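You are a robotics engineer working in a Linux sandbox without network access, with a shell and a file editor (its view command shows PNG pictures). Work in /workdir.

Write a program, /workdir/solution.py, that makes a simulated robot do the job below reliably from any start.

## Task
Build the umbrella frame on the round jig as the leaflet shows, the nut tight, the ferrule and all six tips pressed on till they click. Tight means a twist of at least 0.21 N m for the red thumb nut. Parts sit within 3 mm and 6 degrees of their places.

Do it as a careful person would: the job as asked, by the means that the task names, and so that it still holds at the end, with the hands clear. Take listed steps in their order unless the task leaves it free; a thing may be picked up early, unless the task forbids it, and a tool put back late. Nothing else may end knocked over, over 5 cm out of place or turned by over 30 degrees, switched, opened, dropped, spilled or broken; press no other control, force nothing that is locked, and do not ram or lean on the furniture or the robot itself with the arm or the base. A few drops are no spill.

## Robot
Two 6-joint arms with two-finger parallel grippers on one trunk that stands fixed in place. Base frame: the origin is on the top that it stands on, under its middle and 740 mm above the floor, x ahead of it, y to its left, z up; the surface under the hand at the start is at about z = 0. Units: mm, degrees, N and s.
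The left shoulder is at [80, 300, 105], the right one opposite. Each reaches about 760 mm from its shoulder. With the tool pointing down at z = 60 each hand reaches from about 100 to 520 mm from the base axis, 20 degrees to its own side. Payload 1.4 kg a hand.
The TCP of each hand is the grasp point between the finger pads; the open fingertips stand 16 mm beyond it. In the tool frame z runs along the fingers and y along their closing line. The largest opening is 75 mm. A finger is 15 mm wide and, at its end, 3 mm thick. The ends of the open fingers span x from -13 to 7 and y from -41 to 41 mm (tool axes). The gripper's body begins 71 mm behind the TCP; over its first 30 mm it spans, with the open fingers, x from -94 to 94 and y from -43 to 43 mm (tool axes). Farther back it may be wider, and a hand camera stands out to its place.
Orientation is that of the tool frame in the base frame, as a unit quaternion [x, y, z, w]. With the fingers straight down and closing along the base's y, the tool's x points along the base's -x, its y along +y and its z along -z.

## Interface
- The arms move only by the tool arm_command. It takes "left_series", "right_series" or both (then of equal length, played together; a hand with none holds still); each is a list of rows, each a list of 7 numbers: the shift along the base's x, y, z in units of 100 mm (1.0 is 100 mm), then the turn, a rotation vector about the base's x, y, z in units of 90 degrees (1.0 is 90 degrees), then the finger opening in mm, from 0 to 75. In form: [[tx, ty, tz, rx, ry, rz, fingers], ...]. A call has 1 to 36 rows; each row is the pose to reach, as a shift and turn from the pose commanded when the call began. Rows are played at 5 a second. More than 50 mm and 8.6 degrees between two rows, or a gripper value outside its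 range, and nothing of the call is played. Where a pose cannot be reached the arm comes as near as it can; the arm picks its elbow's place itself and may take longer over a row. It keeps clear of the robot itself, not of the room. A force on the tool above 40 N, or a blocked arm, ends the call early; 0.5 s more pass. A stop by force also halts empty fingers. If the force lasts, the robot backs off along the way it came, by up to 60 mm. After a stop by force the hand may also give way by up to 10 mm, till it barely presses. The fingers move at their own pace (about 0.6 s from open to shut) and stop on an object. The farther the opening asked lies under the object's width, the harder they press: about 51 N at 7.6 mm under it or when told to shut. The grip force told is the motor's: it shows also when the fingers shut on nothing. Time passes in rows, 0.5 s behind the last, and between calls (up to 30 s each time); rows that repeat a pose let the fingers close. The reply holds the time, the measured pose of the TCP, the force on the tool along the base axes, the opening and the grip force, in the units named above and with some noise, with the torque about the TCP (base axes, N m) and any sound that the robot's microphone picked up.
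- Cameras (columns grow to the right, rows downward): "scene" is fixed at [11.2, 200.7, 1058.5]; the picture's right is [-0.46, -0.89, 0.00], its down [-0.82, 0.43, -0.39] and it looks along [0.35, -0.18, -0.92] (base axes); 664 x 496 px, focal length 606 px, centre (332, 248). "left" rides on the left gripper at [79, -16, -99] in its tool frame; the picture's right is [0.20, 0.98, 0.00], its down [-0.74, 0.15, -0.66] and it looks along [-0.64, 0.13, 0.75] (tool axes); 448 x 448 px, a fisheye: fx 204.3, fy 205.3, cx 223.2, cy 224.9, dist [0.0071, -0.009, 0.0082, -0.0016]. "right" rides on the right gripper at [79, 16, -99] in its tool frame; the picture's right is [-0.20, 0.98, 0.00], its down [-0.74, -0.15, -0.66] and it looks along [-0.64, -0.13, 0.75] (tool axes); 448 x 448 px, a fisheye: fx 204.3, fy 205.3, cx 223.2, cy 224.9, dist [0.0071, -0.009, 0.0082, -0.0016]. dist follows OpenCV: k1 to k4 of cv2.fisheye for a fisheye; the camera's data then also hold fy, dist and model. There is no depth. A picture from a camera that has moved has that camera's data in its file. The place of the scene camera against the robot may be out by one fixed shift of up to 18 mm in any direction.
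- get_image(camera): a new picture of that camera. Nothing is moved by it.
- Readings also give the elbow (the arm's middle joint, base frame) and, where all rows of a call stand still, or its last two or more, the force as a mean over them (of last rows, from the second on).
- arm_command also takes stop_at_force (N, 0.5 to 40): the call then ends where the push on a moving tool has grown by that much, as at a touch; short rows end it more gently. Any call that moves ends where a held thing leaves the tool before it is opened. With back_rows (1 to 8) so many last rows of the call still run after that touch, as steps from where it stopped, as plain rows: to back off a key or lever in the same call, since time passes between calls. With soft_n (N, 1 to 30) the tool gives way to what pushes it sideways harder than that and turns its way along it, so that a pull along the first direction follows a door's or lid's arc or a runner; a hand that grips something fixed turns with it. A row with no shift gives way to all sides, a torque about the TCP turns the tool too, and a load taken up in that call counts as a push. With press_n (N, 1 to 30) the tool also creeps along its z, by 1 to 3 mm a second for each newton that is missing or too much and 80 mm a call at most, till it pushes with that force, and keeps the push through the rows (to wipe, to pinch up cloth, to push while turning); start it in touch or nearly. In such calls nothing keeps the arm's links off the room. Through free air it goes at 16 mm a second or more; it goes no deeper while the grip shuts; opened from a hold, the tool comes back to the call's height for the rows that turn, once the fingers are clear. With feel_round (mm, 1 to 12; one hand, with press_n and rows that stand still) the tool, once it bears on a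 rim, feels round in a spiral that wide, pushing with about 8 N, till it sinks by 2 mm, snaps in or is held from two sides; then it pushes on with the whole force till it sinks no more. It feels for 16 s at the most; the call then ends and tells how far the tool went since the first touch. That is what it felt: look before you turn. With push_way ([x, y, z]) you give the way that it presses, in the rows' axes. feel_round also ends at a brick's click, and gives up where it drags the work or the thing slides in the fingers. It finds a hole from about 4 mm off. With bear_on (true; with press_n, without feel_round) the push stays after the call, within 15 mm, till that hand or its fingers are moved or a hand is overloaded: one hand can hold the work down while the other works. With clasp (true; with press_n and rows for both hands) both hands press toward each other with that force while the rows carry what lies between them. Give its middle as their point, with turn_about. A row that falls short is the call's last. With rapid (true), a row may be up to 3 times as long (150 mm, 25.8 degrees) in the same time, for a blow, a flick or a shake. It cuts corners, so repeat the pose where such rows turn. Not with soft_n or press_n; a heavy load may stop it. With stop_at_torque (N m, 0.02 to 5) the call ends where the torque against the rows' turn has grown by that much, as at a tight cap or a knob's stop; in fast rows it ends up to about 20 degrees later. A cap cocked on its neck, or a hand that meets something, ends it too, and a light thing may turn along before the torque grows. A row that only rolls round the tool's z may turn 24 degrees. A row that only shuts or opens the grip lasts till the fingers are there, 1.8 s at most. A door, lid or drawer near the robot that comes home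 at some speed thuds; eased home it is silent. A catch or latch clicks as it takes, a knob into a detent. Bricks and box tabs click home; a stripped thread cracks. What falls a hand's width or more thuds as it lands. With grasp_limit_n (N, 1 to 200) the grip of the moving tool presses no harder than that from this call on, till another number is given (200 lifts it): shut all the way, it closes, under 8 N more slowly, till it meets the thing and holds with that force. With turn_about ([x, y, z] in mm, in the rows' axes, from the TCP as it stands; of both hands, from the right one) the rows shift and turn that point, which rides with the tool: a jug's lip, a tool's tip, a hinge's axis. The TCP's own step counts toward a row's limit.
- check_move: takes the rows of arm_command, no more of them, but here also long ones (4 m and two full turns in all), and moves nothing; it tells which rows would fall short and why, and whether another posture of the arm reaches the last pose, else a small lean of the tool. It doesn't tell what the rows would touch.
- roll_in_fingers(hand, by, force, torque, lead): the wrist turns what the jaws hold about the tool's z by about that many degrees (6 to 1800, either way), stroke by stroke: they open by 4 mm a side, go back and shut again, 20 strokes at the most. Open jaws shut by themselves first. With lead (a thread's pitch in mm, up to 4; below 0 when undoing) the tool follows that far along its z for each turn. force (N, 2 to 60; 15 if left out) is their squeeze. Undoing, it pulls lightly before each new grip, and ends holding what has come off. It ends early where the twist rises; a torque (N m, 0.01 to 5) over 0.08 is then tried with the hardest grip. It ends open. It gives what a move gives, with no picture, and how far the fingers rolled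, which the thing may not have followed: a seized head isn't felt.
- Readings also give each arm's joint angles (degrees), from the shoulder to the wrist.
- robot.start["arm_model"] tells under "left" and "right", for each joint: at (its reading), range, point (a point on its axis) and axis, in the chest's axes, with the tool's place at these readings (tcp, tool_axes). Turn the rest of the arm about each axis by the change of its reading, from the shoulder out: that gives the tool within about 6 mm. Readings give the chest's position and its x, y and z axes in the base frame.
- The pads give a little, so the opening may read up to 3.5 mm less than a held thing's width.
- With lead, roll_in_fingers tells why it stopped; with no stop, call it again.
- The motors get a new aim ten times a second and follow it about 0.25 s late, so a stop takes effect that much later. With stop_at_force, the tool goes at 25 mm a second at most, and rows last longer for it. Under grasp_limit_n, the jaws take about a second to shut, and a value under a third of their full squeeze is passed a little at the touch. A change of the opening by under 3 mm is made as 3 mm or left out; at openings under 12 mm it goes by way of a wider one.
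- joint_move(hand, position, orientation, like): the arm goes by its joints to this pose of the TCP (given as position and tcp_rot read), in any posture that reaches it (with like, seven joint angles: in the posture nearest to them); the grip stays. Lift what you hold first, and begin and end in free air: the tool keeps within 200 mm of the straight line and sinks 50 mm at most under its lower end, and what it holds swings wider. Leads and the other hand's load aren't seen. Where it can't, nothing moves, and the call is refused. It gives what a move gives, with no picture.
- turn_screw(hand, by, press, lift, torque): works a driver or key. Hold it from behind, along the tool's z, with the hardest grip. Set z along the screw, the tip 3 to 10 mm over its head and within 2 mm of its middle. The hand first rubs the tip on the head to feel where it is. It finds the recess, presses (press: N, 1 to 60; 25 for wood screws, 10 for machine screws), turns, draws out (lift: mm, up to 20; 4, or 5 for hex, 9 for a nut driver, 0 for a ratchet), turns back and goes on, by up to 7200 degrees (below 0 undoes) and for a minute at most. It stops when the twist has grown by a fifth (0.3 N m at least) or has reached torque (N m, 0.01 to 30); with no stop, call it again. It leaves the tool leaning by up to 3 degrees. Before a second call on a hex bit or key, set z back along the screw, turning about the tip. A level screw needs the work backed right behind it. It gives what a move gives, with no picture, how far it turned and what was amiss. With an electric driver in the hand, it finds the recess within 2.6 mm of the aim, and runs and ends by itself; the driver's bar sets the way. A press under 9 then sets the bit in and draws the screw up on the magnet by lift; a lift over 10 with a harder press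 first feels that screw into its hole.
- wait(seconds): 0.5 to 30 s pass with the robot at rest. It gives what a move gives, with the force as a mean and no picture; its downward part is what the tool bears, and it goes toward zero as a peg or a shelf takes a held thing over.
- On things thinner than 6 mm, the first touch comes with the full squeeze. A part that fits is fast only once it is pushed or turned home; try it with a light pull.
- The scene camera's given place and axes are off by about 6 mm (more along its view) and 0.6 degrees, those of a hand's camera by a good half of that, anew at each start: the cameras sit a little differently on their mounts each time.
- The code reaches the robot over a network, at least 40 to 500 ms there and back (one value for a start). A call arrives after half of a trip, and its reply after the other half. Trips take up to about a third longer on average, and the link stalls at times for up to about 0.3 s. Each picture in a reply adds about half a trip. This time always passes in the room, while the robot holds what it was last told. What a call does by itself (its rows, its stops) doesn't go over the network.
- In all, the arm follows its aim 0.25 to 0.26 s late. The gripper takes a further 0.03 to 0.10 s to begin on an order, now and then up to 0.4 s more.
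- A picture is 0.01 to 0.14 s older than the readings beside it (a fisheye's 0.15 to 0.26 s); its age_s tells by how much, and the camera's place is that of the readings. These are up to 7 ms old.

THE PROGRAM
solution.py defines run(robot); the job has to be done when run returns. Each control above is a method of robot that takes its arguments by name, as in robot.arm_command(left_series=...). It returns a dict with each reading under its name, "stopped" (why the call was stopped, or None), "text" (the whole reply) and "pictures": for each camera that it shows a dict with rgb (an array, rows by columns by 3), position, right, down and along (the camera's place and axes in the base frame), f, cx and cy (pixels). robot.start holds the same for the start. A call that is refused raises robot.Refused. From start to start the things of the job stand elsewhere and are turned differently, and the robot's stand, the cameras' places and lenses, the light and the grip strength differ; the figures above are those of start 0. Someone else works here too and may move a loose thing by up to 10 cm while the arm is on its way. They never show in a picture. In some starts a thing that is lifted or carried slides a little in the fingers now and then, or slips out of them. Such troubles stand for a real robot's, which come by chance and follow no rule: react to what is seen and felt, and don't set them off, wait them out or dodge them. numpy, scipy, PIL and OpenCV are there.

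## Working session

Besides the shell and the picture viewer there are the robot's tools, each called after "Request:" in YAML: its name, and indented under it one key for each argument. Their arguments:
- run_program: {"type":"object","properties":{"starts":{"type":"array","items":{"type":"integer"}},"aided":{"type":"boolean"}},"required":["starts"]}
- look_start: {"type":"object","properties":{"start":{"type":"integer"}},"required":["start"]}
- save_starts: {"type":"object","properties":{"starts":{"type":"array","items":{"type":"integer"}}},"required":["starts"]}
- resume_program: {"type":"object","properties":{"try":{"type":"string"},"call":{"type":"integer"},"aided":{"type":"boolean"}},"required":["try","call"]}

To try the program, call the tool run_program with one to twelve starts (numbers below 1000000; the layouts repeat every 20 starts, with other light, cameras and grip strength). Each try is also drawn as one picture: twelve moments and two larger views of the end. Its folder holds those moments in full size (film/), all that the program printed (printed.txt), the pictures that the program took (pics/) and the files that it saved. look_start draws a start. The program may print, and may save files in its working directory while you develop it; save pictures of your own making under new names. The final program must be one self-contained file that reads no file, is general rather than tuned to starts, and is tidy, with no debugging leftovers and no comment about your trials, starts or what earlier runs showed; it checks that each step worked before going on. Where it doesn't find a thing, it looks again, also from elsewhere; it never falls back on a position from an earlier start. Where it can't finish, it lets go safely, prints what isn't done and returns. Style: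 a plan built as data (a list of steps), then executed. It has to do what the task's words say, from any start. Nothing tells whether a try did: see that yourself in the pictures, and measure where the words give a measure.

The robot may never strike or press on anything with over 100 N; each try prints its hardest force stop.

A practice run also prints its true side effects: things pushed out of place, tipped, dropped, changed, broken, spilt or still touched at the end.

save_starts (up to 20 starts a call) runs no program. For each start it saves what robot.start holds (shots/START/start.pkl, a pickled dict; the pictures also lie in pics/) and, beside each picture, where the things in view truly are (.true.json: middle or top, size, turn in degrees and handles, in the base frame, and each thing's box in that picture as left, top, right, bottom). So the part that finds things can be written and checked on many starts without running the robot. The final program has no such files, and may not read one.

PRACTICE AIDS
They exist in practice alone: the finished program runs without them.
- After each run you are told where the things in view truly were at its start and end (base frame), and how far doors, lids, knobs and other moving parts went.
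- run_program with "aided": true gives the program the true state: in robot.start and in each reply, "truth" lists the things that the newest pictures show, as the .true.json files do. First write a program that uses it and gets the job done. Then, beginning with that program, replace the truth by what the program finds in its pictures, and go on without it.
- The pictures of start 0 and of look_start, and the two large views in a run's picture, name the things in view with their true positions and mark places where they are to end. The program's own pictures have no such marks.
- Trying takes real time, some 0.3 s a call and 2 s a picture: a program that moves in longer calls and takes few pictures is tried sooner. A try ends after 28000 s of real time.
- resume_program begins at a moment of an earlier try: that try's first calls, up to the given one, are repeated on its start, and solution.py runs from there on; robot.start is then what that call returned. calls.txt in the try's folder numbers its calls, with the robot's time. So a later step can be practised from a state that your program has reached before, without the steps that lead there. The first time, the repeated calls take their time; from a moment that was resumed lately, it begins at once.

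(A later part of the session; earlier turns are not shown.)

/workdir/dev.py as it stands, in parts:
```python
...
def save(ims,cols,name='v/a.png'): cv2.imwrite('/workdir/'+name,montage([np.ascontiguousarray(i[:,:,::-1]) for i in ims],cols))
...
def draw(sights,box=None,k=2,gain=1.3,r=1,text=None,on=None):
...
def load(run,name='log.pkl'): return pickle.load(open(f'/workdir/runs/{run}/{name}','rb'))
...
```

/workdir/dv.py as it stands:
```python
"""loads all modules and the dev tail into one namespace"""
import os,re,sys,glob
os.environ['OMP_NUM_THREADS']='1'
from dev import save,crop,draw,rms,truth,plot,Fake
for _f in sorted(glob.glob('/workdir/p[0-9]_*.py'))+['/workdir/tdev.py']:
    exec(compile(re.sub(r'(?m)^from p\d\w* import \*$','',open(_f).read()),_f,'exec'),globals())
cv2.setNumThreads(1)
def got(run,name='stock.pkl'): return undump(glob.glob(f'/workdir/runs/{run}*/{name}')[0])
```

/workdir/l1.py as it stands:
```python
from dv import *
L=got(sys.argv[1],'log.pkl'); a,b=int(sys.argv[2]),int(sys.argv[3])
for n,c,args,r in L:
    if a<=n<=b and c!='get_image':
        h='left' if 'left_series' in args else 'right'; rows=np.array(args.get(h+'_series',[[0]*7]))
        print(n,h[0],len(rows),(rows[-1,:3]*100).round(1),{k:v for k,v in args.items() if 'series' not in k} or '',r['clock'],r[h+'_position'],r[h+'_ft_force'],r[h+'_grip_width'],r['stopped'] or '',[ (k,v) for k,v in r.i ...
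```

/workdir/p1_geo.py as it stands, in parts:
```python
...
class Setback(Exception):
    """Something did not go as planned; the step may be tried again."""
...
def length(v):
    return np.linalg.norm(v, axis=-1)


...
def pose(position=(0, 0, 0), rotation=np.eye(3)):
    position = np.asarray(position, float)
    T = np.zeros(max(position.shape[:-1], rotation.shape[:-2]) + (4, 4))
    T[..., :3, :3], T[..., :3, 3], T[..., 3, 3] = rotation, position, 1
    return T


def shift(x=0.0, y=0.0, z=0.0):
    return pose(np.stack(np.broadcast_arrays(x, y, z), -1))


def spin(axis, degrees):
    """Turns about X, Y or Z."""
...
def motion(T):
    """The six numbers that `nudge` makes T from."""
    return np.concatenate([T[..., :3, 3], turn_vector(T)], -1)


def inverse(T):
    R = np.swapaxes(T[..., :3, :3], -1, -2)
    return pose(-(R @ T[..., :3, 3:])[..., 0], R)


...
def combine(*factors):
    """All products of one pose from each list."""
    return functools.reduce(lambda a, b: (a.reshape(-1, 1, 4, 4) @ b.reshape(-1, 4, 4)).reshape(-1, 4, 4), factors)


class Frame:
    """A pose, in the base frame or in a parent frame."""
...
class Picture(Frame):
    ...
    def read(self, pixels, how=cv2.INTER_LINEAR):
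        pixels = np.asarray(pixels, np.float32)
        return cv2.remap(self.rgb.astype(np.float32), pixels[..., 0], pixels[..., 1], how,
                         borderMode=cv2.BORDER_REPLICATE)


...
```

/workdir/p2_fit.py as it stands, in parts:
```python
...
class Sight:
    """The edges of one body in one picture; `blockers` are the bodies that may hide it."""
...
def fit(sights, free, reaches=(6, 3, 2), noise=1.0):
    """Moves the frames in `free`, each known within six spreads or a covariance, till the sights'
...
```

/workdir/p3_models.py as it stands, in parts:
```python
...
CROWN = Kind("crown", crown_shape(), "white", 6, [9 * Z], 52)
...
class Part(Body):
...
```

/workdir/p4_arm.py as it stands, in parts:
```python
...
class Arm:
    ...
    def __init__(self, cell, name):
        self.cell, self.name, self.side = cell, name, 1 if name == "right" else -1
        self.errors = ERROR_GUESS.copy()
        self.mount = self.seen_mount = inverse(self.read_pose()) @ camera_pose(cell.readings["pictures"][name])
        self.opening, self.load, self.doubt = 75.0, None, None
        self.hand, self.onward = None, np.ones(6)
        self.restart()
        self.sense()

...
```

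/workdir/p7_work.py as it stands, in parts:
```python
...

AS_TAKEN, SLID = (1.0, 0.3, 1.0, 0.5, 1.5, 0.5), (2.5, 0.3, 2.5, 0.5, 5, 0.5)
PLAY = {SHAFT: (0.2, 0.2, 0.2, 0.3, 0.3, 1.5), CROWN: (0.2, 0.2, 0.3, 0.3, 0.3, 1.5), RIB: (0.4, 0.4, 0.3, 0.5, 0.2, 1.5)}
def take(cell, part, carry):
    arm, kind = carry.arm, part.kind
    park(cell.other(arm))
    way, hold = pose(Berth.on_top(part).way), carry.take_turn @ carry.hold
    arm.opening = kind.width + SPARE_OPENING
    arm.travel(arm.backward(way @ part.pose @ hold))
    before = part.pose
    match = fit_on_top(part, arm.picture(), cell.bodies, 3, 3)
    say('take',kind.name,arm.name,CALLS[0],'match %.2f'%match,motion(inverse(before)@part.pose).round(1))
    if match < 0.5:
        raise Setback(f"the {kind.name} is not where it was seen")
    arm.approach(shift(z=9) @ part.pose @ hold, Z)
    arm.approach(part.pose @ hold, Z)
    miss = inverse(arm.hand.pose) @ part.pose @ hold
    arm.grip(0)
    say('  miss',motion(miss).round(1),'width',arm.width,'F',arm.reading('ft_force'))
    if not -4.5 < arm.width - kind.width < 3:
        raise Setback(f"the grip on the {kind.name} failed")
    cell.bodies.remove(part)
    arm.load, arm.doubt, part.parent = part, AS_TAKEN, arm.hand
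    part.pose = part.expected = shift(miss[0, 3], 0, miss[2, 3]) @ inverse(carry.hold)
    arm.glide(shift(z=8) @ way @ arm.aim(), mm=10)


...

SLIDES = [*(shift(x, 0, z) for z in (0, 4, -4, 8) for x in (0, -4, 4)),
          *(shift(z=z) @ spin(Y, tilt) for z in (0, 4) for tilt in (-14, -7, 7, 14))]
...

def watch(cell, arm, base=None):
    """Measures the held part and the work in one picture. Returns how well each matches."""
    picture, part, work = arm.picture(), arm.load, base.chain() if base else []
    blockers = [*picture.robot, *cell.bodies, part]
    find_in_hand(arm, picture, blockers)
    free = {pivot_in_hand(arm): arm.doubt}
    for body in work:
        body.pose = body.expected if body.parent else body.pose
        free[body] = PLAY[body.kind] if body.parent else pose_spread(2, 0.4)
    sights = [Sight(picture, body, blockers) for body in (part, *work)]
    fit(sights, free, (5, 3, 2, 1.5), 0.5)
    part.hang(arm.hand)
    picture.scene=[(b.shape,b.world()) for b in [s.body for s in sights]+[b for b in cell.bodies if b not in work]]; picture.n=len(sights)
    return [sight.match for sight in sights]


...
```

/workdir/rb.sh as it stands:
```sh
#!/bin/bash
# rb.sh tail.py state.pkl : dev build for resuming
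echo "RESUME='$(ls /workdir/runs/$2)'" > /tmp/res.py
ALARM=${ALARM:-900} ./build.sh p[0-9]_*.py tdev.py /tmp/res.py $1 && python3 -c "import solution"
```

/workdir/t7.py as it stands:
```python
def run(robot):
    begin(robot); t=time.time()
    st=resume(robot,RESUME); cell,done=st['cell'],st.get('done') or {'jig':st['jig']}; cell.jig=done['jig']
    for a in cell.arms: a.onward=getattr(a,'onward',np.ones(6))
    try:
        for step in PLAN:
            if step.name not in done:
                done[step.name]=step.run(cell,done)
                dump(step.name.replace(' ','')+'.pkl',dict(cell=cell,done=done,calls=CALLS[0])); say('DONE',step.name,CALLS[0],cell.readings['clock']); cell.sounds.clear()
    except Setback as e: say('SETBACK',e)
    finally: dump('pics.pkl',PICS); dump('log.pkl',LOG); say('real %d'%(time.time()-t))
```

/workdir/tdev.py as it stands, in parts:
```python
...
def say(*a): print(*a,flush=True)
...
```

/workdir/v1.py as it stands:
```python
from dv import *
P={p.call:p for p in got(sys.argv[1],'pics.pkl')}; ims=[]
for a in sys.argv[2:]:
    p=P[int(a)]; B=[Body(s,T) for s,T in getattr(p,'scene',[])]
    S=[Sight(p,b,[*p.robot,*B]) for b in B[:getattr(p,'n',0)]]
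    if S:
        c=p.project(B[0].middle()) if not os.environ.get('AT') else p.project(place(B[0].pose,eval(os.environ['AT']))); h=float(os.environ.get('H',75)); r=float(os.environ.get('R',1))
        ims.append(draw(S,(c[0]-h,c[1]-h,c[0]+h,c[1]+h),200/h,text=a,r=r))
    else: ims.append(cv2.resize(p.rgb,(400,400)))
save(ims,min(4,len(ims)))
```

Request:
resume_program:
  try: "020_start0"
  call: 215

```text
start 0: the program ran to its end; ended at 536 s after 20 calls; force stops 0; side effects: none; picture: runs/021_start0/film.png
truly, at the start (base frame, mm): umbrella shaft middle [473.0, 346.0, 81.0], turned -92.0 degrees; black runner middle [571.0, 433.0, 16.0], turned -175.0 degrees; cream spacer middle [139.0, 198.0, 10.0], turned 159.0 degrees; white crown middle [288.0, 211.0, 8.0], turned -165.0 degrees; black rib middle [367.0, -299.0, 20.0], turned 109.0 degrees; black rib middle [404.0, -290.0, 20.0], turned 109.0 degrees; black rib middle [441.0, -280.0, 20.0], turned 109.0 degrees; black rib middle [475.0, -262.0, 20.0], turned 109.0 degrees; black rib middle [512.0, -253.0, 20.0], turned 109.0 degrees; black rib middle [549.0, -244.0, 20.0], turned 109.0 degrees; black cover middle [184.0, 13.0, 4.0], turned -19.0 degrees; blue washer middle [481.0, -116.0, 4.0], turned -67.0 degrees; yellow tip middle [473.0, 301.0, 16.0], turned -92.0 degrees; yellow tip middle [471.0, 268.0, 16.0], turned -92.0 degrees; yellow tip middle [470.0, 235.0, 16.0], turned -92.0 degrees; yellow tip middle [469.0, 202.0, 16.0], turned -92.0 degrees
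truly, at the end (base frame, mm): umbrella shaft middle [360.0, -50.0, 85.0], turned -150.0 degrees; black runner middle [360.0, -50.0, 62.0], turned 109.0 degrees; cream spacer middle [360.0, -50.0, 88.0], turned 105.0 degrees; white crown middle [339.0, 11.0, 18.0], turned -83.0 degrees; black rib middle [367.0, -299.0, 20.0], turned 109.0 degrees; black rib middle [404.0, -290.0, 20.0], turned 109.0 degrees; black rib middle [441.0, -280.0, 20.0], turned 109.0 degrees; black rib middle [475.0, -262.0, 20.0], turned 109.0 degrees; black rib middle [512.0, -253.0, 20.0], turned 109.0 degrees; black rib middle [549.0, -244.0, 20.0], turned 109.0 degrees; black cover middle [184.0, 13.0, 4.0], turned -19.0 degrees; blue washer middle [481.0, -116.0, 4.0], turned -67.0 degrees; yellow tip middle [472.0, 300.0, 16.0], turned -92.0 degrees; yellow tip middle [471.0, 267.0, 16.0], turned -92.0 degrees; yellow tip middle [469.0, 234.0, 16.0], turned -92.0 degrees; yellow tip middle [468.0, 201.0, 16.0], turned -92.0 degrees
take crown left 218 match 0.95 [-0.3  1.   0.2 -0.  -0.  -0.1]
  miss [ 0.1  0.2 -0.7 -0.5  0.3  0. ] width 51.4 F [-0.5, 0.3, 0.6]
  SLID [ 2.1  0.   5.5 -0.  20.   0.2] 0.16 0.24
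  first tilt 29 [ 48.  25.  63.  63.  83. -11.] 225 [0.37 0.52 0.87] [-0.   5.7 62.7 20.5 -0.4 -0.6]
  line 229 [0.39 0.59 0.9 ] [ 1.  -8.5 50.6 -6.3 -0.7 -0.1] inhand [-0.3 -0.   0.5 -0.1]
  SLID [ 0.4 -0.1 -3.8 -0.2  1.3  0.1] 0.26 0.32
  line 231 [0.38 0.83 0.89] [  9.3 -28.6  -2.3  -3.   -1.4   0.8] inhand [-0.  -0.1  0.1 -0.1]
  SLID [-0.4 -0.   3.2 -0.  10.6 -0. ] 0.18 0.33
  line 233 [0.48 0.44 0.91] [ 20.6 -18.   16.3   7.9  -4.2   3. ] inhand [0.1 0.  0.4 1.9]
  enter [ 21.7 -18.8   1.9   7.   -4.6   3.3] [7.2, -5.3, 3.0] []
SETBACK the left arm was stopped: stopped in row 6 (left hand): the held thing left the tool; the commanded pose is now the measured one
real 22
```

```bash
cd /workdir; cut -c1-130 runs/021_start0/printed.txt | head -70
```

```text
take crown left 218 match 0.95 [-0.3  1.   0.2 -0.  -0.  -0.1]
  miss [ 0.1  0.2 -0.7 -0.5  0.3  0. ] width 51.4 F [-0.5, 0.3, 0.6]
  SLID [ 2.1  0.   5.5 -0.  20.   0.2] 0.16 0.24
  first tilt 29 [ 48.  25.  63.  63.  83. -11.] 225 [0.37 0.52 0.87] [-0.   5.7 62.7 20.5 -0.4 -0.6]
  line 229 [0.39 0.59 0.9 ] [ 1.  -8.5 50.6 -6.3 -0.7 -0.1] inhand [-0.3 -0.   0.5 -0.1]
  SLID [ 0.4 -0.1 -3.8 -0.2  1.3  0.1] 0.26 0.32
  line 231 [0.38 0.83 0.89] [  9.3 -28.6  -2.3  -3.   -1.4   0.8] inhand [-0.  -0.1  0.1 -0.1]
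  SLID [-0.4 -0.   3.2 -0.  10.6 -0. ] 0.18 0.33
  line 233 [0.48 0.44 0.91] [ 20.6 -18.   16.3   7.9  -4.2   3. ] inhand [0.1 0.  0.4 1.9]
  enter [ 21.7 -18.8   1.9   7.   -4.6   3.3] [7.2, -5.3, 3.0] []
SETBACK the left arm was stopped: stopped in row 6 (left hand): the held thing left the tool; the commanded pose is now the measur
real 22
```

```bash
cd /workdir && rm -f v/a.png; H=60 R=0 python3 v1.py 021 225 229 231 233; python3 l1.py 021 216 235 | cut -c1-110
```

```text
216 r 11 [ -59.6 -311.9   75.9]  493.9 [295.2, -363.7, 272.7] [-0.5, -0.3, -2.1] 33.4  [("right joints allow a
217 l 9 [ -14.7 -153.4 -218.8]  496.7 [285.4, 206.9, 56.9] [0.5, 1.6, 1.8] 64.0  [("left joints allow a turn a
219 l 8 [ -0.4   0.6 -28. ]  500.0 [285.0, 208.5, 30.3] [0.3, 0.1, 0.9] 64.0  [("left joints allow a turn abou
220 l 7 [-1.6  0.2 -9.8]  502.4 [283.9, 208.3, 20.0] [-0.9, -0.1, 3.3] 64.0  [("left joints allow a turn about
221 l 3 [-0.1  0.  -0. ]  504.7 [284.0, 208.3, 19.8] [-0.5, 0.3, 0.6] 51.4  [("left joints allow a turn about 
222 l 6 [-0.2  0.5 45.3]  507.4 [281.1, 210.3, 61.8] [-0.6, 0.6, -1.2] 50.9  [("left joints allow a turn about
223 l 14 [  72.3 -256.7  132.8]  511.2 [353.3, -46.0, 197.1] [-1.8, 1.7, -1.6] 50.9  [("left joints allow a tu
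224 l 8 [-0.  -0.2 -9.9]  513.7 [354.2, -46.1, 188.1] [0.9, 0.0, 0.6] 50.9  [("left joints allow a turn about 
226 l 9 [-0.4  1.5 -1.2]  517.5 [355.3, -46.8, 189.9] [-0.4, -0.4, 2.3] 50.9  [("left joints allow a turn abou
227 l 7 [ -0.1  -0.6 -33.1]  519.9 [355.8, -48.7, 188.3] [-3.1, 5.4, 10.4] 50.9  [("left joints allow a turn a
228 l 7 [ -1.5   2.  -12. ]  522.2 [356.1, -49.4, 187.8] [-4.6, 6.9, 12.4] 50.9  [("left joints allow a turn a
230 l 8 [ -4.    4.3 -45.9]  525.7 [374.2, -67.4, 134.3] [4.4, -5.6, 4.5] 50.9  [("left joints allow a turn ab
232 l 9 [-21.1  19.8   6.5]  529.4 [376.5, -52.0, 153.7] [10.0, -7.4, 2.5] 50.9  [("left joints allow a turn a
234 l 13 [ -0.6  -0.3 -23.5]  533.9 [377.3, -52.2, 139.1] [7.2, -5.3, 3.0] 50.9  [("left joints allow a turn a
235 l 9 [-26.1   9.3  10.8]  536.0 [308.7, -17.4, 100.4] [1.7, -1.7, 0.1] 0.0 stopped in row 6 (left hand): th
```

View /workdir/v/a.png

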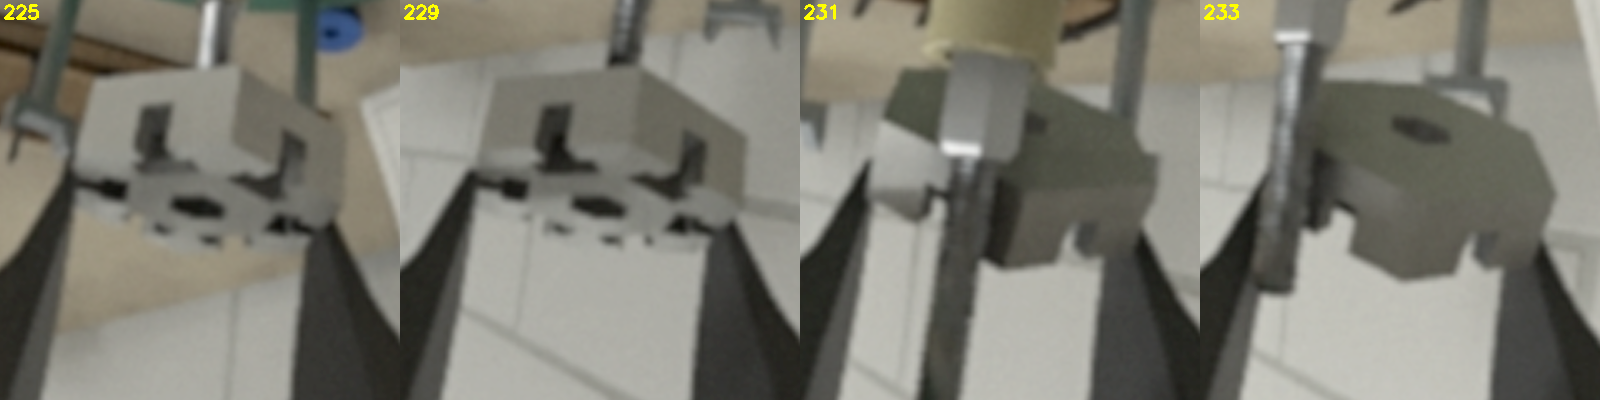

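```bash
cd /workdir && cat > q5.py <<'E'
from dv import *
ims=[]
for run in ('020','021'):
    p={p.call:p for p in got(run,'pics.pkl')}[225]; hand=p.parent
    E=inverse(hand.pose)@{p.call:p for p in got('020','pics.pkl')}[225].scene[0][1] if run=='020' else E
    out=[]; t=time.time()
    for x,z,tilt in itertools.product(range(-10,11,2),range(-4,13,2),(0,)):
        pv=Frame(shift(x,0,10+z)@spin(Y,tilt),hand); part=Part(CROWN,shift(z=-10)@E,pv); s=Sight(p,part,p.robot); fit([s],{pv:SLID},(4,3,2),.5)
        out.append((s.match,x,z,motion(shift(z=-10)@pv.pose),s))
    out.sort(key=lambda e:-e[0]); print(time.time()-t,-hand.pose[2,:3])
    for o in out[:12]: print('%.2f'%o[0],o[1:3],o[3])
    ims.append(draw([out[0][-1]],'auto',400))
save(ims,2)
E
rm -f v/a.png; python3 q5.py
```

```text
0.7645308971405029 [0.49 0.   0.87]
0.90 (4, -2) [ 2.4  -0.19  2.34  0.08 -1.65 -0.07]
0.90 (6, -2) [ 2.44 -0.19  2.29  0.08 -1.64 -0.07]
0.90 (8, -4) [ 2.57 -0.21  2.13  0.09 -1.58 -0.08]
0.90 (4, 0) [ 2.37 -0.19  2.39  0.08 -1.67 -0.06]
0.90 (6, 0) [ 2.41 -0.19  2.33  0.08 -1.65 -0.07]
0.90 (0, 4) [ 2.19 -0.15  2.62  0.06 -1.73 -0.06]
0.90 (0, 6) [ 2.13 -0.14  2.69  0.05 -1.75 -0.05]
0.90 (2, 2) [ 2.29 -0.17  2.49  0.07 -1.69 -0.06]
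0.90 (2, 4) [ 2.23 -0.16  2.57  0.06 -1.71 -0.06]
0.90 (4, 2) [ 2.33 -0.18  2.44  0.07 -1.68 -0.07]
0.90 (6, -4) [ 2.52 -0.2   2.19  0.09 -1.61 -0.08]
0.89 (-2, 6) [ 2.09 -0.13  2.75  0.06 -1.76 -0.05]
0.7101199626922607 [ 0.49 -0.    0.87]
0.87 (10, 4) [ 6.43 -0.2   8.78 -0.87  0.7   0.56]
0.87 (10, 6) [ 6.34 -0.18  8.91 -0.87  0.67  0.57]
0.86 (8, 4) [ 6.35 -0.19  8.88 -0.87  0.66  0.57]
0.86 (10, 2) [ 6.53 -0.21  8.64 -0.85  0.71  0.56]
0.85 (8, 6) [ 6.26 -0.17  9.03 -0.87  0.62  0.58]
0.85 (8, 10) [ 6.11 -0.15  9.25 -0.88  0.59  0.59]
0.84 (2, 12) [ 5.86 -0.11  9.6  -0.86  0.48  0.6 ]
0.84 (4, 10) [ 5.99 -0.13  9.41 -0.87  0.54  0.59]
0.84 (4, 12) [ 5.92 -0.12  9.52 -0.87  0.51  0.59]
0.84 (6, 12) [ 5.97 -0.13  9.45 -0.87  0.53  0.59]
0.84 (6, 6) [ 6.2  -0.17  9.1  -0.87  0.61  0.59]
0.84 (6, 8) [ 6.12 -0.16  9.21 -0.87  0.58  0.58]
```

View /workdir/v/a.png

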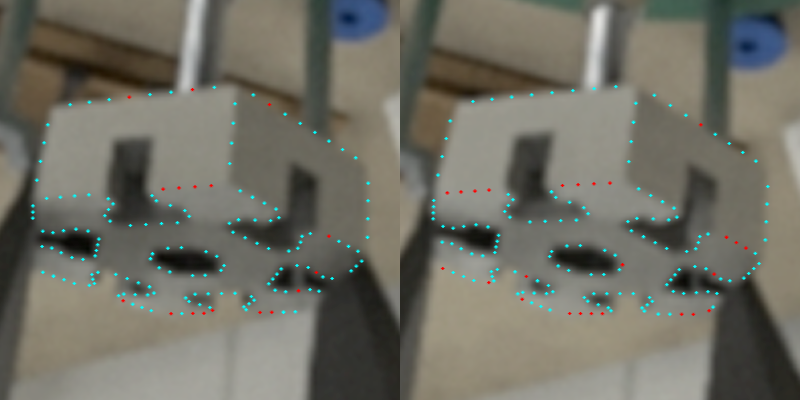

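```bash
cd /workdir && python3 - <<'E'
s=open('p7_work.py').read()
a=s.index('SLIDES = '); b=s.index('def watch(')
s=s[:a]+'''FALLS = np.arange(0, 23, 2)
SLIDES = [shift(z=FALLS), combine(shift([-6, -3, 3, 6]), shift(z=np.arange(-6, 16, 3))),
          combine(shift(z=[0, 4, 8]), spin(Y, [-30, -20, -12, -6, 6, 12, 20, 30]))]


def pivot_in_hand(arm, slide=np.eye(4)):
    """Hangs the held part, as last known, from a frame between the pads whose z is the way that it would slide."""
    up = arm.hand.pose[2]
    pads = shift(z=10) @ spin(Y, np.degrees(np.arctan2(-up[0], -up[2])))
    arm.load.parent, arm.load.pose = Frame(pads @ slide, arm.hand), inverse(pads) @ arm.load.expected
    return arm.load.parent


def find_in_hand(arm, picture, blockers):
    """Checks whether the held part has slid in the fingers, and notes where it is now."""
    part, tries = arm.load, []
    for slides in SLIDES:
        for slide in slides:
            pivot = pivot_in_hand(arm, slide)
            sight, pads = Sight(picture, part, blockers), pivot.pose @ inverse(slide)
            fit([sight], {pivot: IN_HAND}, (4, 3, 2), 0.5)
            moved = length(motion(inverse(pads) @ pivot.pose) * [2, 1, 1, 0.5, 0.5, 0.5])
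            tries.append((sight.match - 0.004 * moved, moved, pivot.pose @ part.pose))
        match, moved, T = max(tries, key=lambda entry: entry[0])
        if match > 0.72:
            break
    if moved > 2 and match > max(tries[0][0] + 0.05, 0.5):
        say('  SLID',motion(shift(z=-10)@T@inverse(part.expected)@shift(z=10)).round(1),'%.2f %.2f'%(tries[0][0],match))
        part.expected = T


'''+s[b:]
s=s.replace("AS_TAKEN, SLID = (1.0, 0.3, 1.0, 0.5, 1.5, 0.5), (2.5, 0.3, 2.5, 0.5, 5, 0.5)","IN_HAND = (1.0, 0.3, 1.5, 0.5, 2.0, 0.5)")
s=s.replace("arm.load, arm.doubt, part.parent = part, AS_TAKEN, arm.hand","arm.load, part.parent = part, arm.hand").replace("{pivot_in_hand(arm): arm.doubt}","{pivot_in_hand(arm): IN_HAND}")
s=s.replace('''    return [sight.match for sight in sights]
''','''    if sights[0].match < 0.45:
        raise Setback(f"the {part.kind.name} does not show in the hand")
    return [sight.match for sight in sights]
''')
open('p7_work.py','w').write(s)
s=open('p4_arm.py').read()
s=s.replace("self.opening, self.load, self.doubt = 75.0, None, None","self.opening, self.load = 75.0, None")
open('p4_arm.py','w').write(s)
E
ALARM=1500 ./rb.sh t7.py 020_start0/spacer.pkl
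```

```text
(no output)
```

Request:
resume_program:
  try: "020_start0"
  call: 215

```text
start 0: the program ran to its end; ended at 605 s after 48 calls; force stops 0; side effects: rs rib2 is still touched; picture: runs/022_start0/film.png
truly, at the start (base frame, mm): umbrella shaft middle [473.0, 346.0, 81.0], turned -92.0 degrees; black runner middle [571.0, 433.0, 16.0], turned -175.0 degrees; cream spacer middle [139.0, 198.0, 10.0], turned 159.0 degrees; white crown middle [288.0, 211.0, 8.0], turned -165.0 degrees; black rib middle [367.0, -299.0, 20.0], turned 109.0 degrees; black rib middle [404.0, -290.0, 20.0], turned 109.0 degrees; black rib middle [441.0, -280.0, 20.0], turned 109.0 degrees; black rib middle [475.0, -262.0, 20.0], turned 109.0 degrees; black rib middle [512.0, -253.0, 20.0], turned 109.0 degrees; black rib middle [549.0, -244.0, 20.0], turned 109.0 degrees; black cover middle [184.0, 13.0, 4.0], turned -19.0 degrees; blue washer middle [481.0, -116.0, 4.0], turned -67.0 degrees; yellow tip middle [473.0, 301.0, 16.0], turned -92.0 degrees; yellow tip middle [471.0, 268.0, 16.0], turned -92.0 degrees; yellow tip middle [470.0, 235.0, 16.0], turned -92.0 degrees; yellow tip middle [469.0, 202.0, 16.0], turned -92.0 degrees
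truly, at the end (base frame, mm): umbrella shaft middle [361.0, -49.0, 85.0], turned -150.0 degrees; black runner middle [361.0, -49.0, 62.0], turned 108.0 degrees; cream spacer middle [361.0, -49.0, 88.0], turned 101.0 degrees; white crown middle [362.0, -49.0, 106.0], turned 150.0 degrees; black rib middle [367.0, -299.0, 20.0], turned -156.0 degrees; black rib middle [404.0, -290.0, 20.0], turned 114.0 degrees; black rib middle [429.0, -10.0, 118.0], turned 33.0 degrees; black rib middle [475.0, -262.0, 20.0], turned -156.0 degrees; black rib middle [512.0, -253.0, 20.0], turned 114.0 degrees; black rib middle [549.0, -244.0, 20.0], turned 112.0 degrees; black cover middle [184.0, 13.0, 4.0], turned -19.0 degrees; blue washer middle [156.0, -115.0, 4.0], turned 53.0 degrees; yellow tip middle [472.0, 300.0, 16.0], turned -92.0 degrees; yellow tip middle [471.0, 267.0, 16.0], turned -92.0 degrees; yellow tip middle [469.0, 234.0, 16.0], turned -92.0 degrees; yellow tip middle [468.0, 201.0, 16.0], turned -92.0 degrees
take crown left 218 match 0.95 [-0.4  1.   0.3 -0.   0.  -0.2]
  miss [ 0.5  0.2  0.1 -0.1  0.3 -0.2] width 51.4 F [-0.9, 0.3, 0.1]
  first tilt 29 [ 48.  25.  63.  64.  83. -10.] 225 [0.92 0.8  0.93] [-0.6  3.9 64.   1.5  0.4 -0.2]
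  line 229 [0.95 0.6  0.9 ] [-0.8 -1.2  6.3  0.3 -0.2 -0. ] inhand [ 1.3 -0.1  1.4  1. ]
  line 231 [0.96 0.65 0.88] [ 0.5 -0.3  3.9  0.1 -0.2 -0. ] inhand [ 1.2 -0.2  1.5  0.9]
  enter [ 0.   0.  -8.4  0.2 -0.1 -0.1] [1.9, -0.2, 1.0] []
  home [ 0.3 -0.5  0.9 -0.  -0.2  0. ] [0.4, -1.6, 1.8] []
DONE crown 235 534.2
take washer right 238 match 0.75 [ 0.2  0.3 -0.5  0.   0.   0. ]
  miss [ 0.1  2.   1.2 -0.3 -0.1  0.1] width 30.6 F [0.7, -0.2, 2.0]
  set down [ 0.3 -1.2 -0.9 -0.1 -0.   0. ] [1.0, 1.5, -0.9]
DONE room for the ribs 248 569.4
take rib right 250 match 0.95 [ 1.3 -0.5 -0.  -0.   0.  -0.2]
  miss [ 0.2  1.7  1.   0.1 -0.3 -0.2] width 4.8 F [-0.8, -0.8, 0.2]
  SLID [-1.9 -0.3  3.1 -0.1  0.6 -0.4] 0.63 0.81
  first tilt 24 [40. 24. 73. 60. 93.  8.] 257 [0.74 0.96 0.9  0.92] [ 2.2 -1.1 16.6 -0.4  0.5  0.7]
  line 259 [0.75 0.96 0.86 0.91] [ 0.  -0.3  4.8 -0.2 -0.3 -0.5] inhand [-0.  -0.1 -0.3 -0.1]
  enter [ 1.8  0.1 -3.9 -0.1 -0.8 -0.4] [1.1, 0.6, 3.0] []
  home [ 2.1 -0.3  4.7  0.1 -1.5 -0.5] [0.3, 0.0, 6.1] []
  home [ 2.9  0.2  4.2  0.1 -1.9 -0.5] [1.3, 1.0, 8.9] []
  home [ 3.6  0.6  2.   0.2 -2.7 -0.4] [1.0, -0.4, 9.7] []
SETBACK the rib does not slide home
real 77
```

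```bash
cd /workdir; cut -c1-120 runs/022_start0/printed.txt | head -70
```

```text
take crown left 218 match 0.95 [-0.4  1.   0.3 -0.   0.  -0.2]
  miss [ 0.5  0.2  0.1 -0.1  0.3 -0.2] width 51.4 F [-0.9, 0.3, 0.1]
  first tilt 29 [ 48.  25.  63.  64.  83. -10.] 225 [0.92 0.8  0.93] [-0.6  3.9 64.   1.5  0.4 -0.2]
  line 229 [0.95 0.6  0.9 ] [-0.8 -1.2  6.3  0.3 -0.2 -0. ] inhand [ 1.3 -0.1  1.4  1. ]
  line 231 [0.96 0.65 0.88] [ 0.5 -0.3  3.9  0.1 -0.2 -0. ] inhand [ 1.2 -0.2  1.5  0.9]
  enter [ 0.   0.  -8.4  0.2 -0.1 -0.1] [1.9, -0.2, 1.0] []
  home [ 0.3 -0.5  0.9 -0.  -0.2  0. ] [0.4, -1.6, 1.8] []
DONE crown 235 534.2
take washer right 238 match 0.75 [ 0.2  0.3 -0.5  0.   0.   0. ]
  miss [ 0.1  2.   1.2 -0.3 -0.1  0.1] width 30.6 F [0.7, -0.2, 2.0]
  set down [ 0.3 -1.2 -0.9 -0.1 -0.   0. ] [1.0, 1.5, -0.9]
DONE room for the ribs 248 569.4
take rib right 250 match 0.95 [ 1.3 -0.5 -0.  -0.   0.  -0.2]
  miss [ 0.2  1.7  1.   0.1 -0.3 -0.2] width 4.8 F [-0.8, -0.8, 0.2]
  SLID [-1.9 -0.3  3.1 -0.1  0.6 -0.4] 0.63 0.81
  first tilt 24 [40. 24. 73. 60. 93.  8.] 257 [0.74 0.96 0.9  0.92] [ 2.2 -1.1 16.6 -0.4  0.5  0.7]
  line 259 [0.75 0.96 0.86 0.91] [ 0.  -0.3  4.8 -0.2 -0.3 -0.5] inhand [-0.  -0.1 -0.3 -0.1]
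  enter [ 1.8  0.1 -3.9 -0.1 -0.8 -0.4] [1.1, 0.6, 3.0] []
  home [ 2.1 -0.3  4.7  0.1 -1.5 -0.5] [0.3, 0.0, 6.1] []
  home [ 2.9  0.2  4.2  0.1 -1.9 -0.5] [1.3, 1.0, 8.9] []
  home [ 3.6  0.6  2.   0.2 -2.7 -0.4] [1.0, -0.4, 9.7] []
SETBACK the rib does not slide home
real 77
```

```bash
cd /workdir; ls; wc -l p*.py t*.py; cat p7_work.py
```

```text
build.sh
c1.pkl
c1.py
c2.py
d1.py
d2.py
dev.py
dv.py
ex.py
f1.py
f2.py
g1.py
g2.py
g3.py
g4.py
k1.py
kin.py
l1.py
l2.py
l3.py
m1.py
m2.py
montage.py
old
p1_geo.py
p2_fit.py
p3_models.py
p4_arm.py
p5_see.py
p6_plan.py
p7_work.py
pics
q1.py
q2.py
q3.py
q4.py
q5.py
rb.sh
runs
s1.py
shots
show.py
sim.py
solution.py
start0
t2.py
t3.py
t4.py
t5.py
t6.py
t7.py
t8.py
tdev.py
tlog.py
v
v1.py
  355 p1_geo.py
  119 p2_fit.py
  160 p3_models.py
  337 p4_arm.py
  354 p5_see.py
  117 p6_plan.py
  227 p7_work.py
    7 t2.py
   19 t3.py
   17 t4.py
   21 t5.py
    9 t6.py
   11 t7.py
   22 t8.py
   36 tdev.py
   11 tlog.py
 1822 total
from p6_plan import *


# ---------------------------------------------------------------- taking and setting down

IN_HAND = (1.0, 0.3, 1.5, 0.5, 2.0, 0.5)
PLAY = {SHAFT: (0.2, 0.2, 0.2, 0.3, 0.3, 1.5), CROWN: (0.2, 0.2, 0.3, 0.3, 0.3, 1.5), RIB: (0.4, 0.4, 0.3, 0.5, 0.2, 1.5)}


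def take(cell, part, carry):
    arm, kind = carry.arm, part.kind
    park(cell.other(arm))
    way, hold = pose(Berth.on_top(part).way), carry.take_turn @ carry.hold
    arm.opening = kind.width + SPARE_OPENING
    arm.travel(arm.backward(way @ part.pose @ hold))
    before = part.pose
    match = fit_on_top(part, arm.picture(), cell.bodies, 3, 3)
    say('take',kind.name,arm.name,CALLS[0],'match %.2f'%match,motion(inverse(before)@part.pose).round(1))
    if match < 0.5:
        raise Setback(f"the {kind.name} is not where it was seen")
    arm.approach(shift(z=9) @ part.pose @ hold, Z)
    arm.approach(part.pose @ hold, Z)
    miss = inverse(arm.hand.pose) @ part.pose @ hold
    arm.grip(0)
    say('  miss',motion(miss).round(1),'width',arm.width,'F',arm.reading('ft_force'))
    if not -4.5 < arm.width - kind.width < 3:
        raise Setback(f"the grip on the {kind.name} failed")
    cell.bodies.remove(part)
    arm.load, part.parent = part, arm.hand
    part.pose = part.expected = shift(miss[0, 3], 0, miss[2, 3]) @ inverse(carry.hold)
    arm.glide(shift(z=8) @ way @ arm.aim(), mm=10)


def let_go(cell, arm, T, base, way):
    """Leaves the held part at pose T in the base's frame and draws the hand back along the way."""
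    part = arm.load
    arm.grip(part.kind.width + SPARE_OPENING)
    arm.load, part.parent, part.pose, part.expected = None, base, T, T
    cell.bodies.append(part)
    arm.glide(pose(way) @ arm.aim(), mm=10)


FALLS = np.arange(0, 23, 2)
SLIDES = [shift(z=FALLS), combine(shift([-6, -3, 3, 6]), shift(z=np.arange(-6, 16, 3))),
          combine(shift(z=[0, 4, 8]), spin(Y, [-30, -20, -12, -6, 6, 12, 20, 30]))]


def pivot_in_hand(arm, slide=np.eye(4)):
    """Hangs the held part, as last known, from a frame between the pads whose z is the way that it would slide."""
    up = arm.hand.pose[2]
    pads = shift(z=10) @ spin(Y, np.degrees(np.arctan2(-up[0], -up[2])))
    arm.load.parent, arm.load.pose = Frame(pads @ slide, arm.hand), inverse(pads) @ arm.load.expected
    return arm.load.parent


def find_in_hand(arm, picture, blockers):
    """Checks whether the held part has slid in the fingers, and notes where it is now."""
    part, tries = arm.load, []
    for slides in SLIDES:
        for slide in slides:
            pivot = pivot_in_hand(arm, slide)
            sight, pads = Sight(picture, part, blockers), pivot.pose @ inverse(slide)
            fit([sight], {pivot: IN_HAND}, (4, 3, 2), 0.5)
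            moved = length(motion(inverse(pads) @ pivot.pose) * [2, 1, 1, 0.5, 0.5, 0.5])
            tries.append((sight.match - 0.004 * moved, moved, pivot.pose @ part.pose))
        match, moved, T = max(tries, key=lambda entry: entry[0])
        if match > 0.72:
            break
    if moved > 2 and match > max(tries[0][0] + 0.05, 0.5):
        say('  SLID',motion(shift(z=-10)@T@inverse(part.expected)@shift(z=10)).round(1),'%.2f %.2f'%(tries[0][0],match))
        part.expected = T


def watch(cell, arm, base=None):
    """Measures the held part and the work in one picture. Returns how well each matches."""
    picture, part, work = arm.picture(), arm.load, base.chain() if base else []
    blockers = [*picture.robot, *cell.bodies, part]
    find_in_hand(arm, picture, blockers)
    free = {pivot_in_hand(arm): IN_HAND}
    for body in work:
        body.pose = body.expected if body.parent else body.pose
        free[body] = PLAY[body.kind] if body.parent else pose_spread(2, 0.4)
    sights = [Sight(picture, body, blockers) for body in (part, *work)]
    fit(sights, free, (5, 3, 2, 1.5), 0.5)
    part.hang(arm.hand)
    picture.scene=[(b.shape,b.world()) for b in [s.body for s in sights]+[b for b in cell.bodies if b not in work]]; picture.n=len(sights)
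    if sights[0].match < 0.45:
        raise Setback(f"the {part.kind.name} does not show in the hand")
    return [sight.match for sight in sights]


def set_down(cell, carry):
    """Sets the held part on the table."""
    arm, berth, part = carry.arm, carry.berth, carry.arm.load
    goal = berth.pose @ carry.put_turn
    arm.travel(arm.backward(pose(berth.way) @ goal @ inverse(part.pose)))
    watch(cell, arm)
    arm.approach(shift(z=9) @ goal @ inverse(part.pose), Z)
    arm.approach(shift(z=-1) @ goal @ inverse(part.pose), Z)
    say('  set down',motion(inverse(goal)@part.world()).round(1),arm.reading('ft_force'))
    let_go(cell, arm, goal, None, berth.way + 8 * Z)


# ---------------------------------------------------------------- mounting

class Fitting:
    """A held part on its way into its seat. Distances count outward from the seat, along its z."""

    def __init__(self, cell, carry, base, step):
        self.cell, self.arm, self.part, self.turn = cell, carry.arm, carry.arm.load, carry.put_turn
        self.base, self.step = base, step

    def seat(self):
        return self.base.world() @ self.step.seat

    def way(self):
        return self.seat()[:3, 2]

    def tool(self, distance, aside=(0, 0)):
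        return self.seat() @ shift(*aside, distance) @ self.turn @ inverse(self.part.pose)

    def offset(self):
        return motion(inverse(self.seat()) @ self.part.world() @ inverse(self.turn))

    def advance(self, mm, pace=2.0):
        self.arm.glide(pose(-mm * self.way()) @ self.arm.aim(), mm=pace)

    def line_up(self, aside=(0, 0)):
        for _ in range(3):
            self.arm.approach(self.tool(self.step.mouth + 4, aside), self.way())
            matches = watch(self.cell, self.arm, self.base)
            say('  line',CALLS[0],np.array(matches),(self.offset()-[0,0,self.step.mouth,0,0,0]).round(1),'inhand',motion(self.part.pose@inverse(self.part.expected))[[0,1,2,4]].round(1))
            if length(self.offset()[:2] - aside) < 0.8:
                break

    def come_near(self):
        arm, step = self.arm, self.step
        arm.travel(arm.backward(self.tool(step.clear + 22)))
        arm.approach(self.tool(step.clear + 12), self.way())
        matches = watch(self.cell, arm, self.base)
        say('  first tilt %.0f'%angle_between(arm.aim()[:3,2],-Z),arm.goal.round(),CALLS[0],np.array(matches),self.offset().round(1))
        if step.clear > step.mouth:
            arm.approach(self.tool(step.clear + 5), self.way())
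            self.advance(step.clear - step.mouth - 8, 6)

    def enter(self):
        for aside in [(0, 0)] * 2 + [(1, 0), (-1, 0), (0, 1), (0, -1)]:
            self.line_up(aside)
            self.advance(self.offset()[2] - self.step.mouth + 7)
            say('  enter',(self.offset()-[0,0,self.step.mouth,0,0,0]).round(1),self.arm.reading('ft_force'),self.cell.sounds)
            if self.offset()[2] < self.step.mouth - 3.5:
                return
        raise Setback(f"the {self.part.kind.name} does not go on")


def slide_home(fitting):
    fitting.enter()
    for _ in range(3):
        fitting.advance(fitting.offset()[2] + 1.5, 4)
        say('  home',fitting.offset().round(1),fitting.arm.reading('ft_force'),fitting.cell.sounds)
        if fitting.offset()[2] < 1.5:
            return
    raise Setback(f"the {fitting.part.kind.name} does not slide home")


def screw_on(fitting):
    cell, arm, nut = fitting.cell, fitting.arm, fitting.part
    fitting.line_up()
    fitting.advance(fitting.offset()[2] - fitting.step.mouth + 7)
    say('  nut',fitting.offset().round(1),arm.reading('ft_force'),cell.sounds)
    raise Setback('nut')


class Mount(collections.namedtuple("Mount", "name kind base seat mouth clear finish")):
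    """Mounts a part at `seat` in the frame of an earlier one. It meets its counterpart at the distance
    `mouth` from the seat, and is free of it at the distance `clear`."""

    def berth(self, done):
        seat = done[self.base].world() @ self.seat
        return Berth(self.kind, seat, self.kind.turns, (self.clear + 22) * seat[:3, 2])

    def run(self, cell, done):
        berth = self.berth(done)
        part = min(cell.loose(self.kind), key=lambda part: plan_carry(cell, part, berth, stages=False).cost)
        carry = plan_carry(cell, part, berth)
        if np.isfinite(carry.cost) and carry.berth is not berth:
            take(cell, part, carry)
            set_down(cell, carry)
            carry = plan_carry(cell, part, berth, stages=False)
        if not np.isfinite(carry.cost):
            raise Setback(f"no grip serves for the {self.name}")
        take(cell, part, carry)
        fitting = Fitting(cell, carry, done[self.base], self)
        fitting.come_near()
        self.finish(fitting)
        let_go(cell, carry.arm, self.seat, done[self.base], berth.way)
        return part


class MakeRoom(collections.namedtuple("MakeRoom", "name later")):
    """Moves the parts of later steps away from where the ribs would bar the hand from them."""

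    def run(self, cell, done):
        ribs = [Part(RIB, step.seat, done[step.base]) for step in RIBS]
        for step in self.later:
            part, berth = cell.loose(step.kind)[0], step.berth(done)
            cell.bodies += ribs
            barred = plan_carry(cell, part, berth).cost > 16
            del cell.bodies[-len(ribs):]
            if barred:
                carry = plan_carry(cell, part, berth, direct=False)
                if np.isfinite(carry.cost):
                    take(cell, part, carry)
                    set_down(cell, carry)


RIBS = [Mount(f"rib {k + 1}", RIB, "crown", spin(Z, 60 * k) @ shift(15.5, 0, 11), 9, 9, slide_home) for k in range(6)]
TOP = [Mount("cover", COVER, "shaft", shift(z=99), 41, 41, slide_home),
       Mount("washer", WASHER, "shaft", shift(z=107), 33, 33, slide_home),
       Mount("nut", NUT, "shaft", shift(z=115), 25, 25, screw_on),
       Mount("ferrule", FERRULE, "shaft", shift(z=128), 12, 12, slide_home)]
TIPS = [Mount(f"tip {k + 1}", TIP, f"rib {k + 1}", shift(120) @ spin(Y, 90), 13, 13, slide_home) for k in range(6)]
PLAN = [Mount("shaft", SHAFT, "jig", shift(z=15.2), 25, 25, slide_home),
        Mount("runner", RUNNER, "shaft", shift(z=31), 68, 109, slide_home),
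        Mount("spacer", SPACER, "shaft", shift(z=63), 36, 77, slide_home),
        Mount("crown", CROWN, "shaft", shift(z=83), 16, 57, slide_home),
        MakeRoom("room for the ribs", TOP), *RIBS, *TOP, *TIPS]
```

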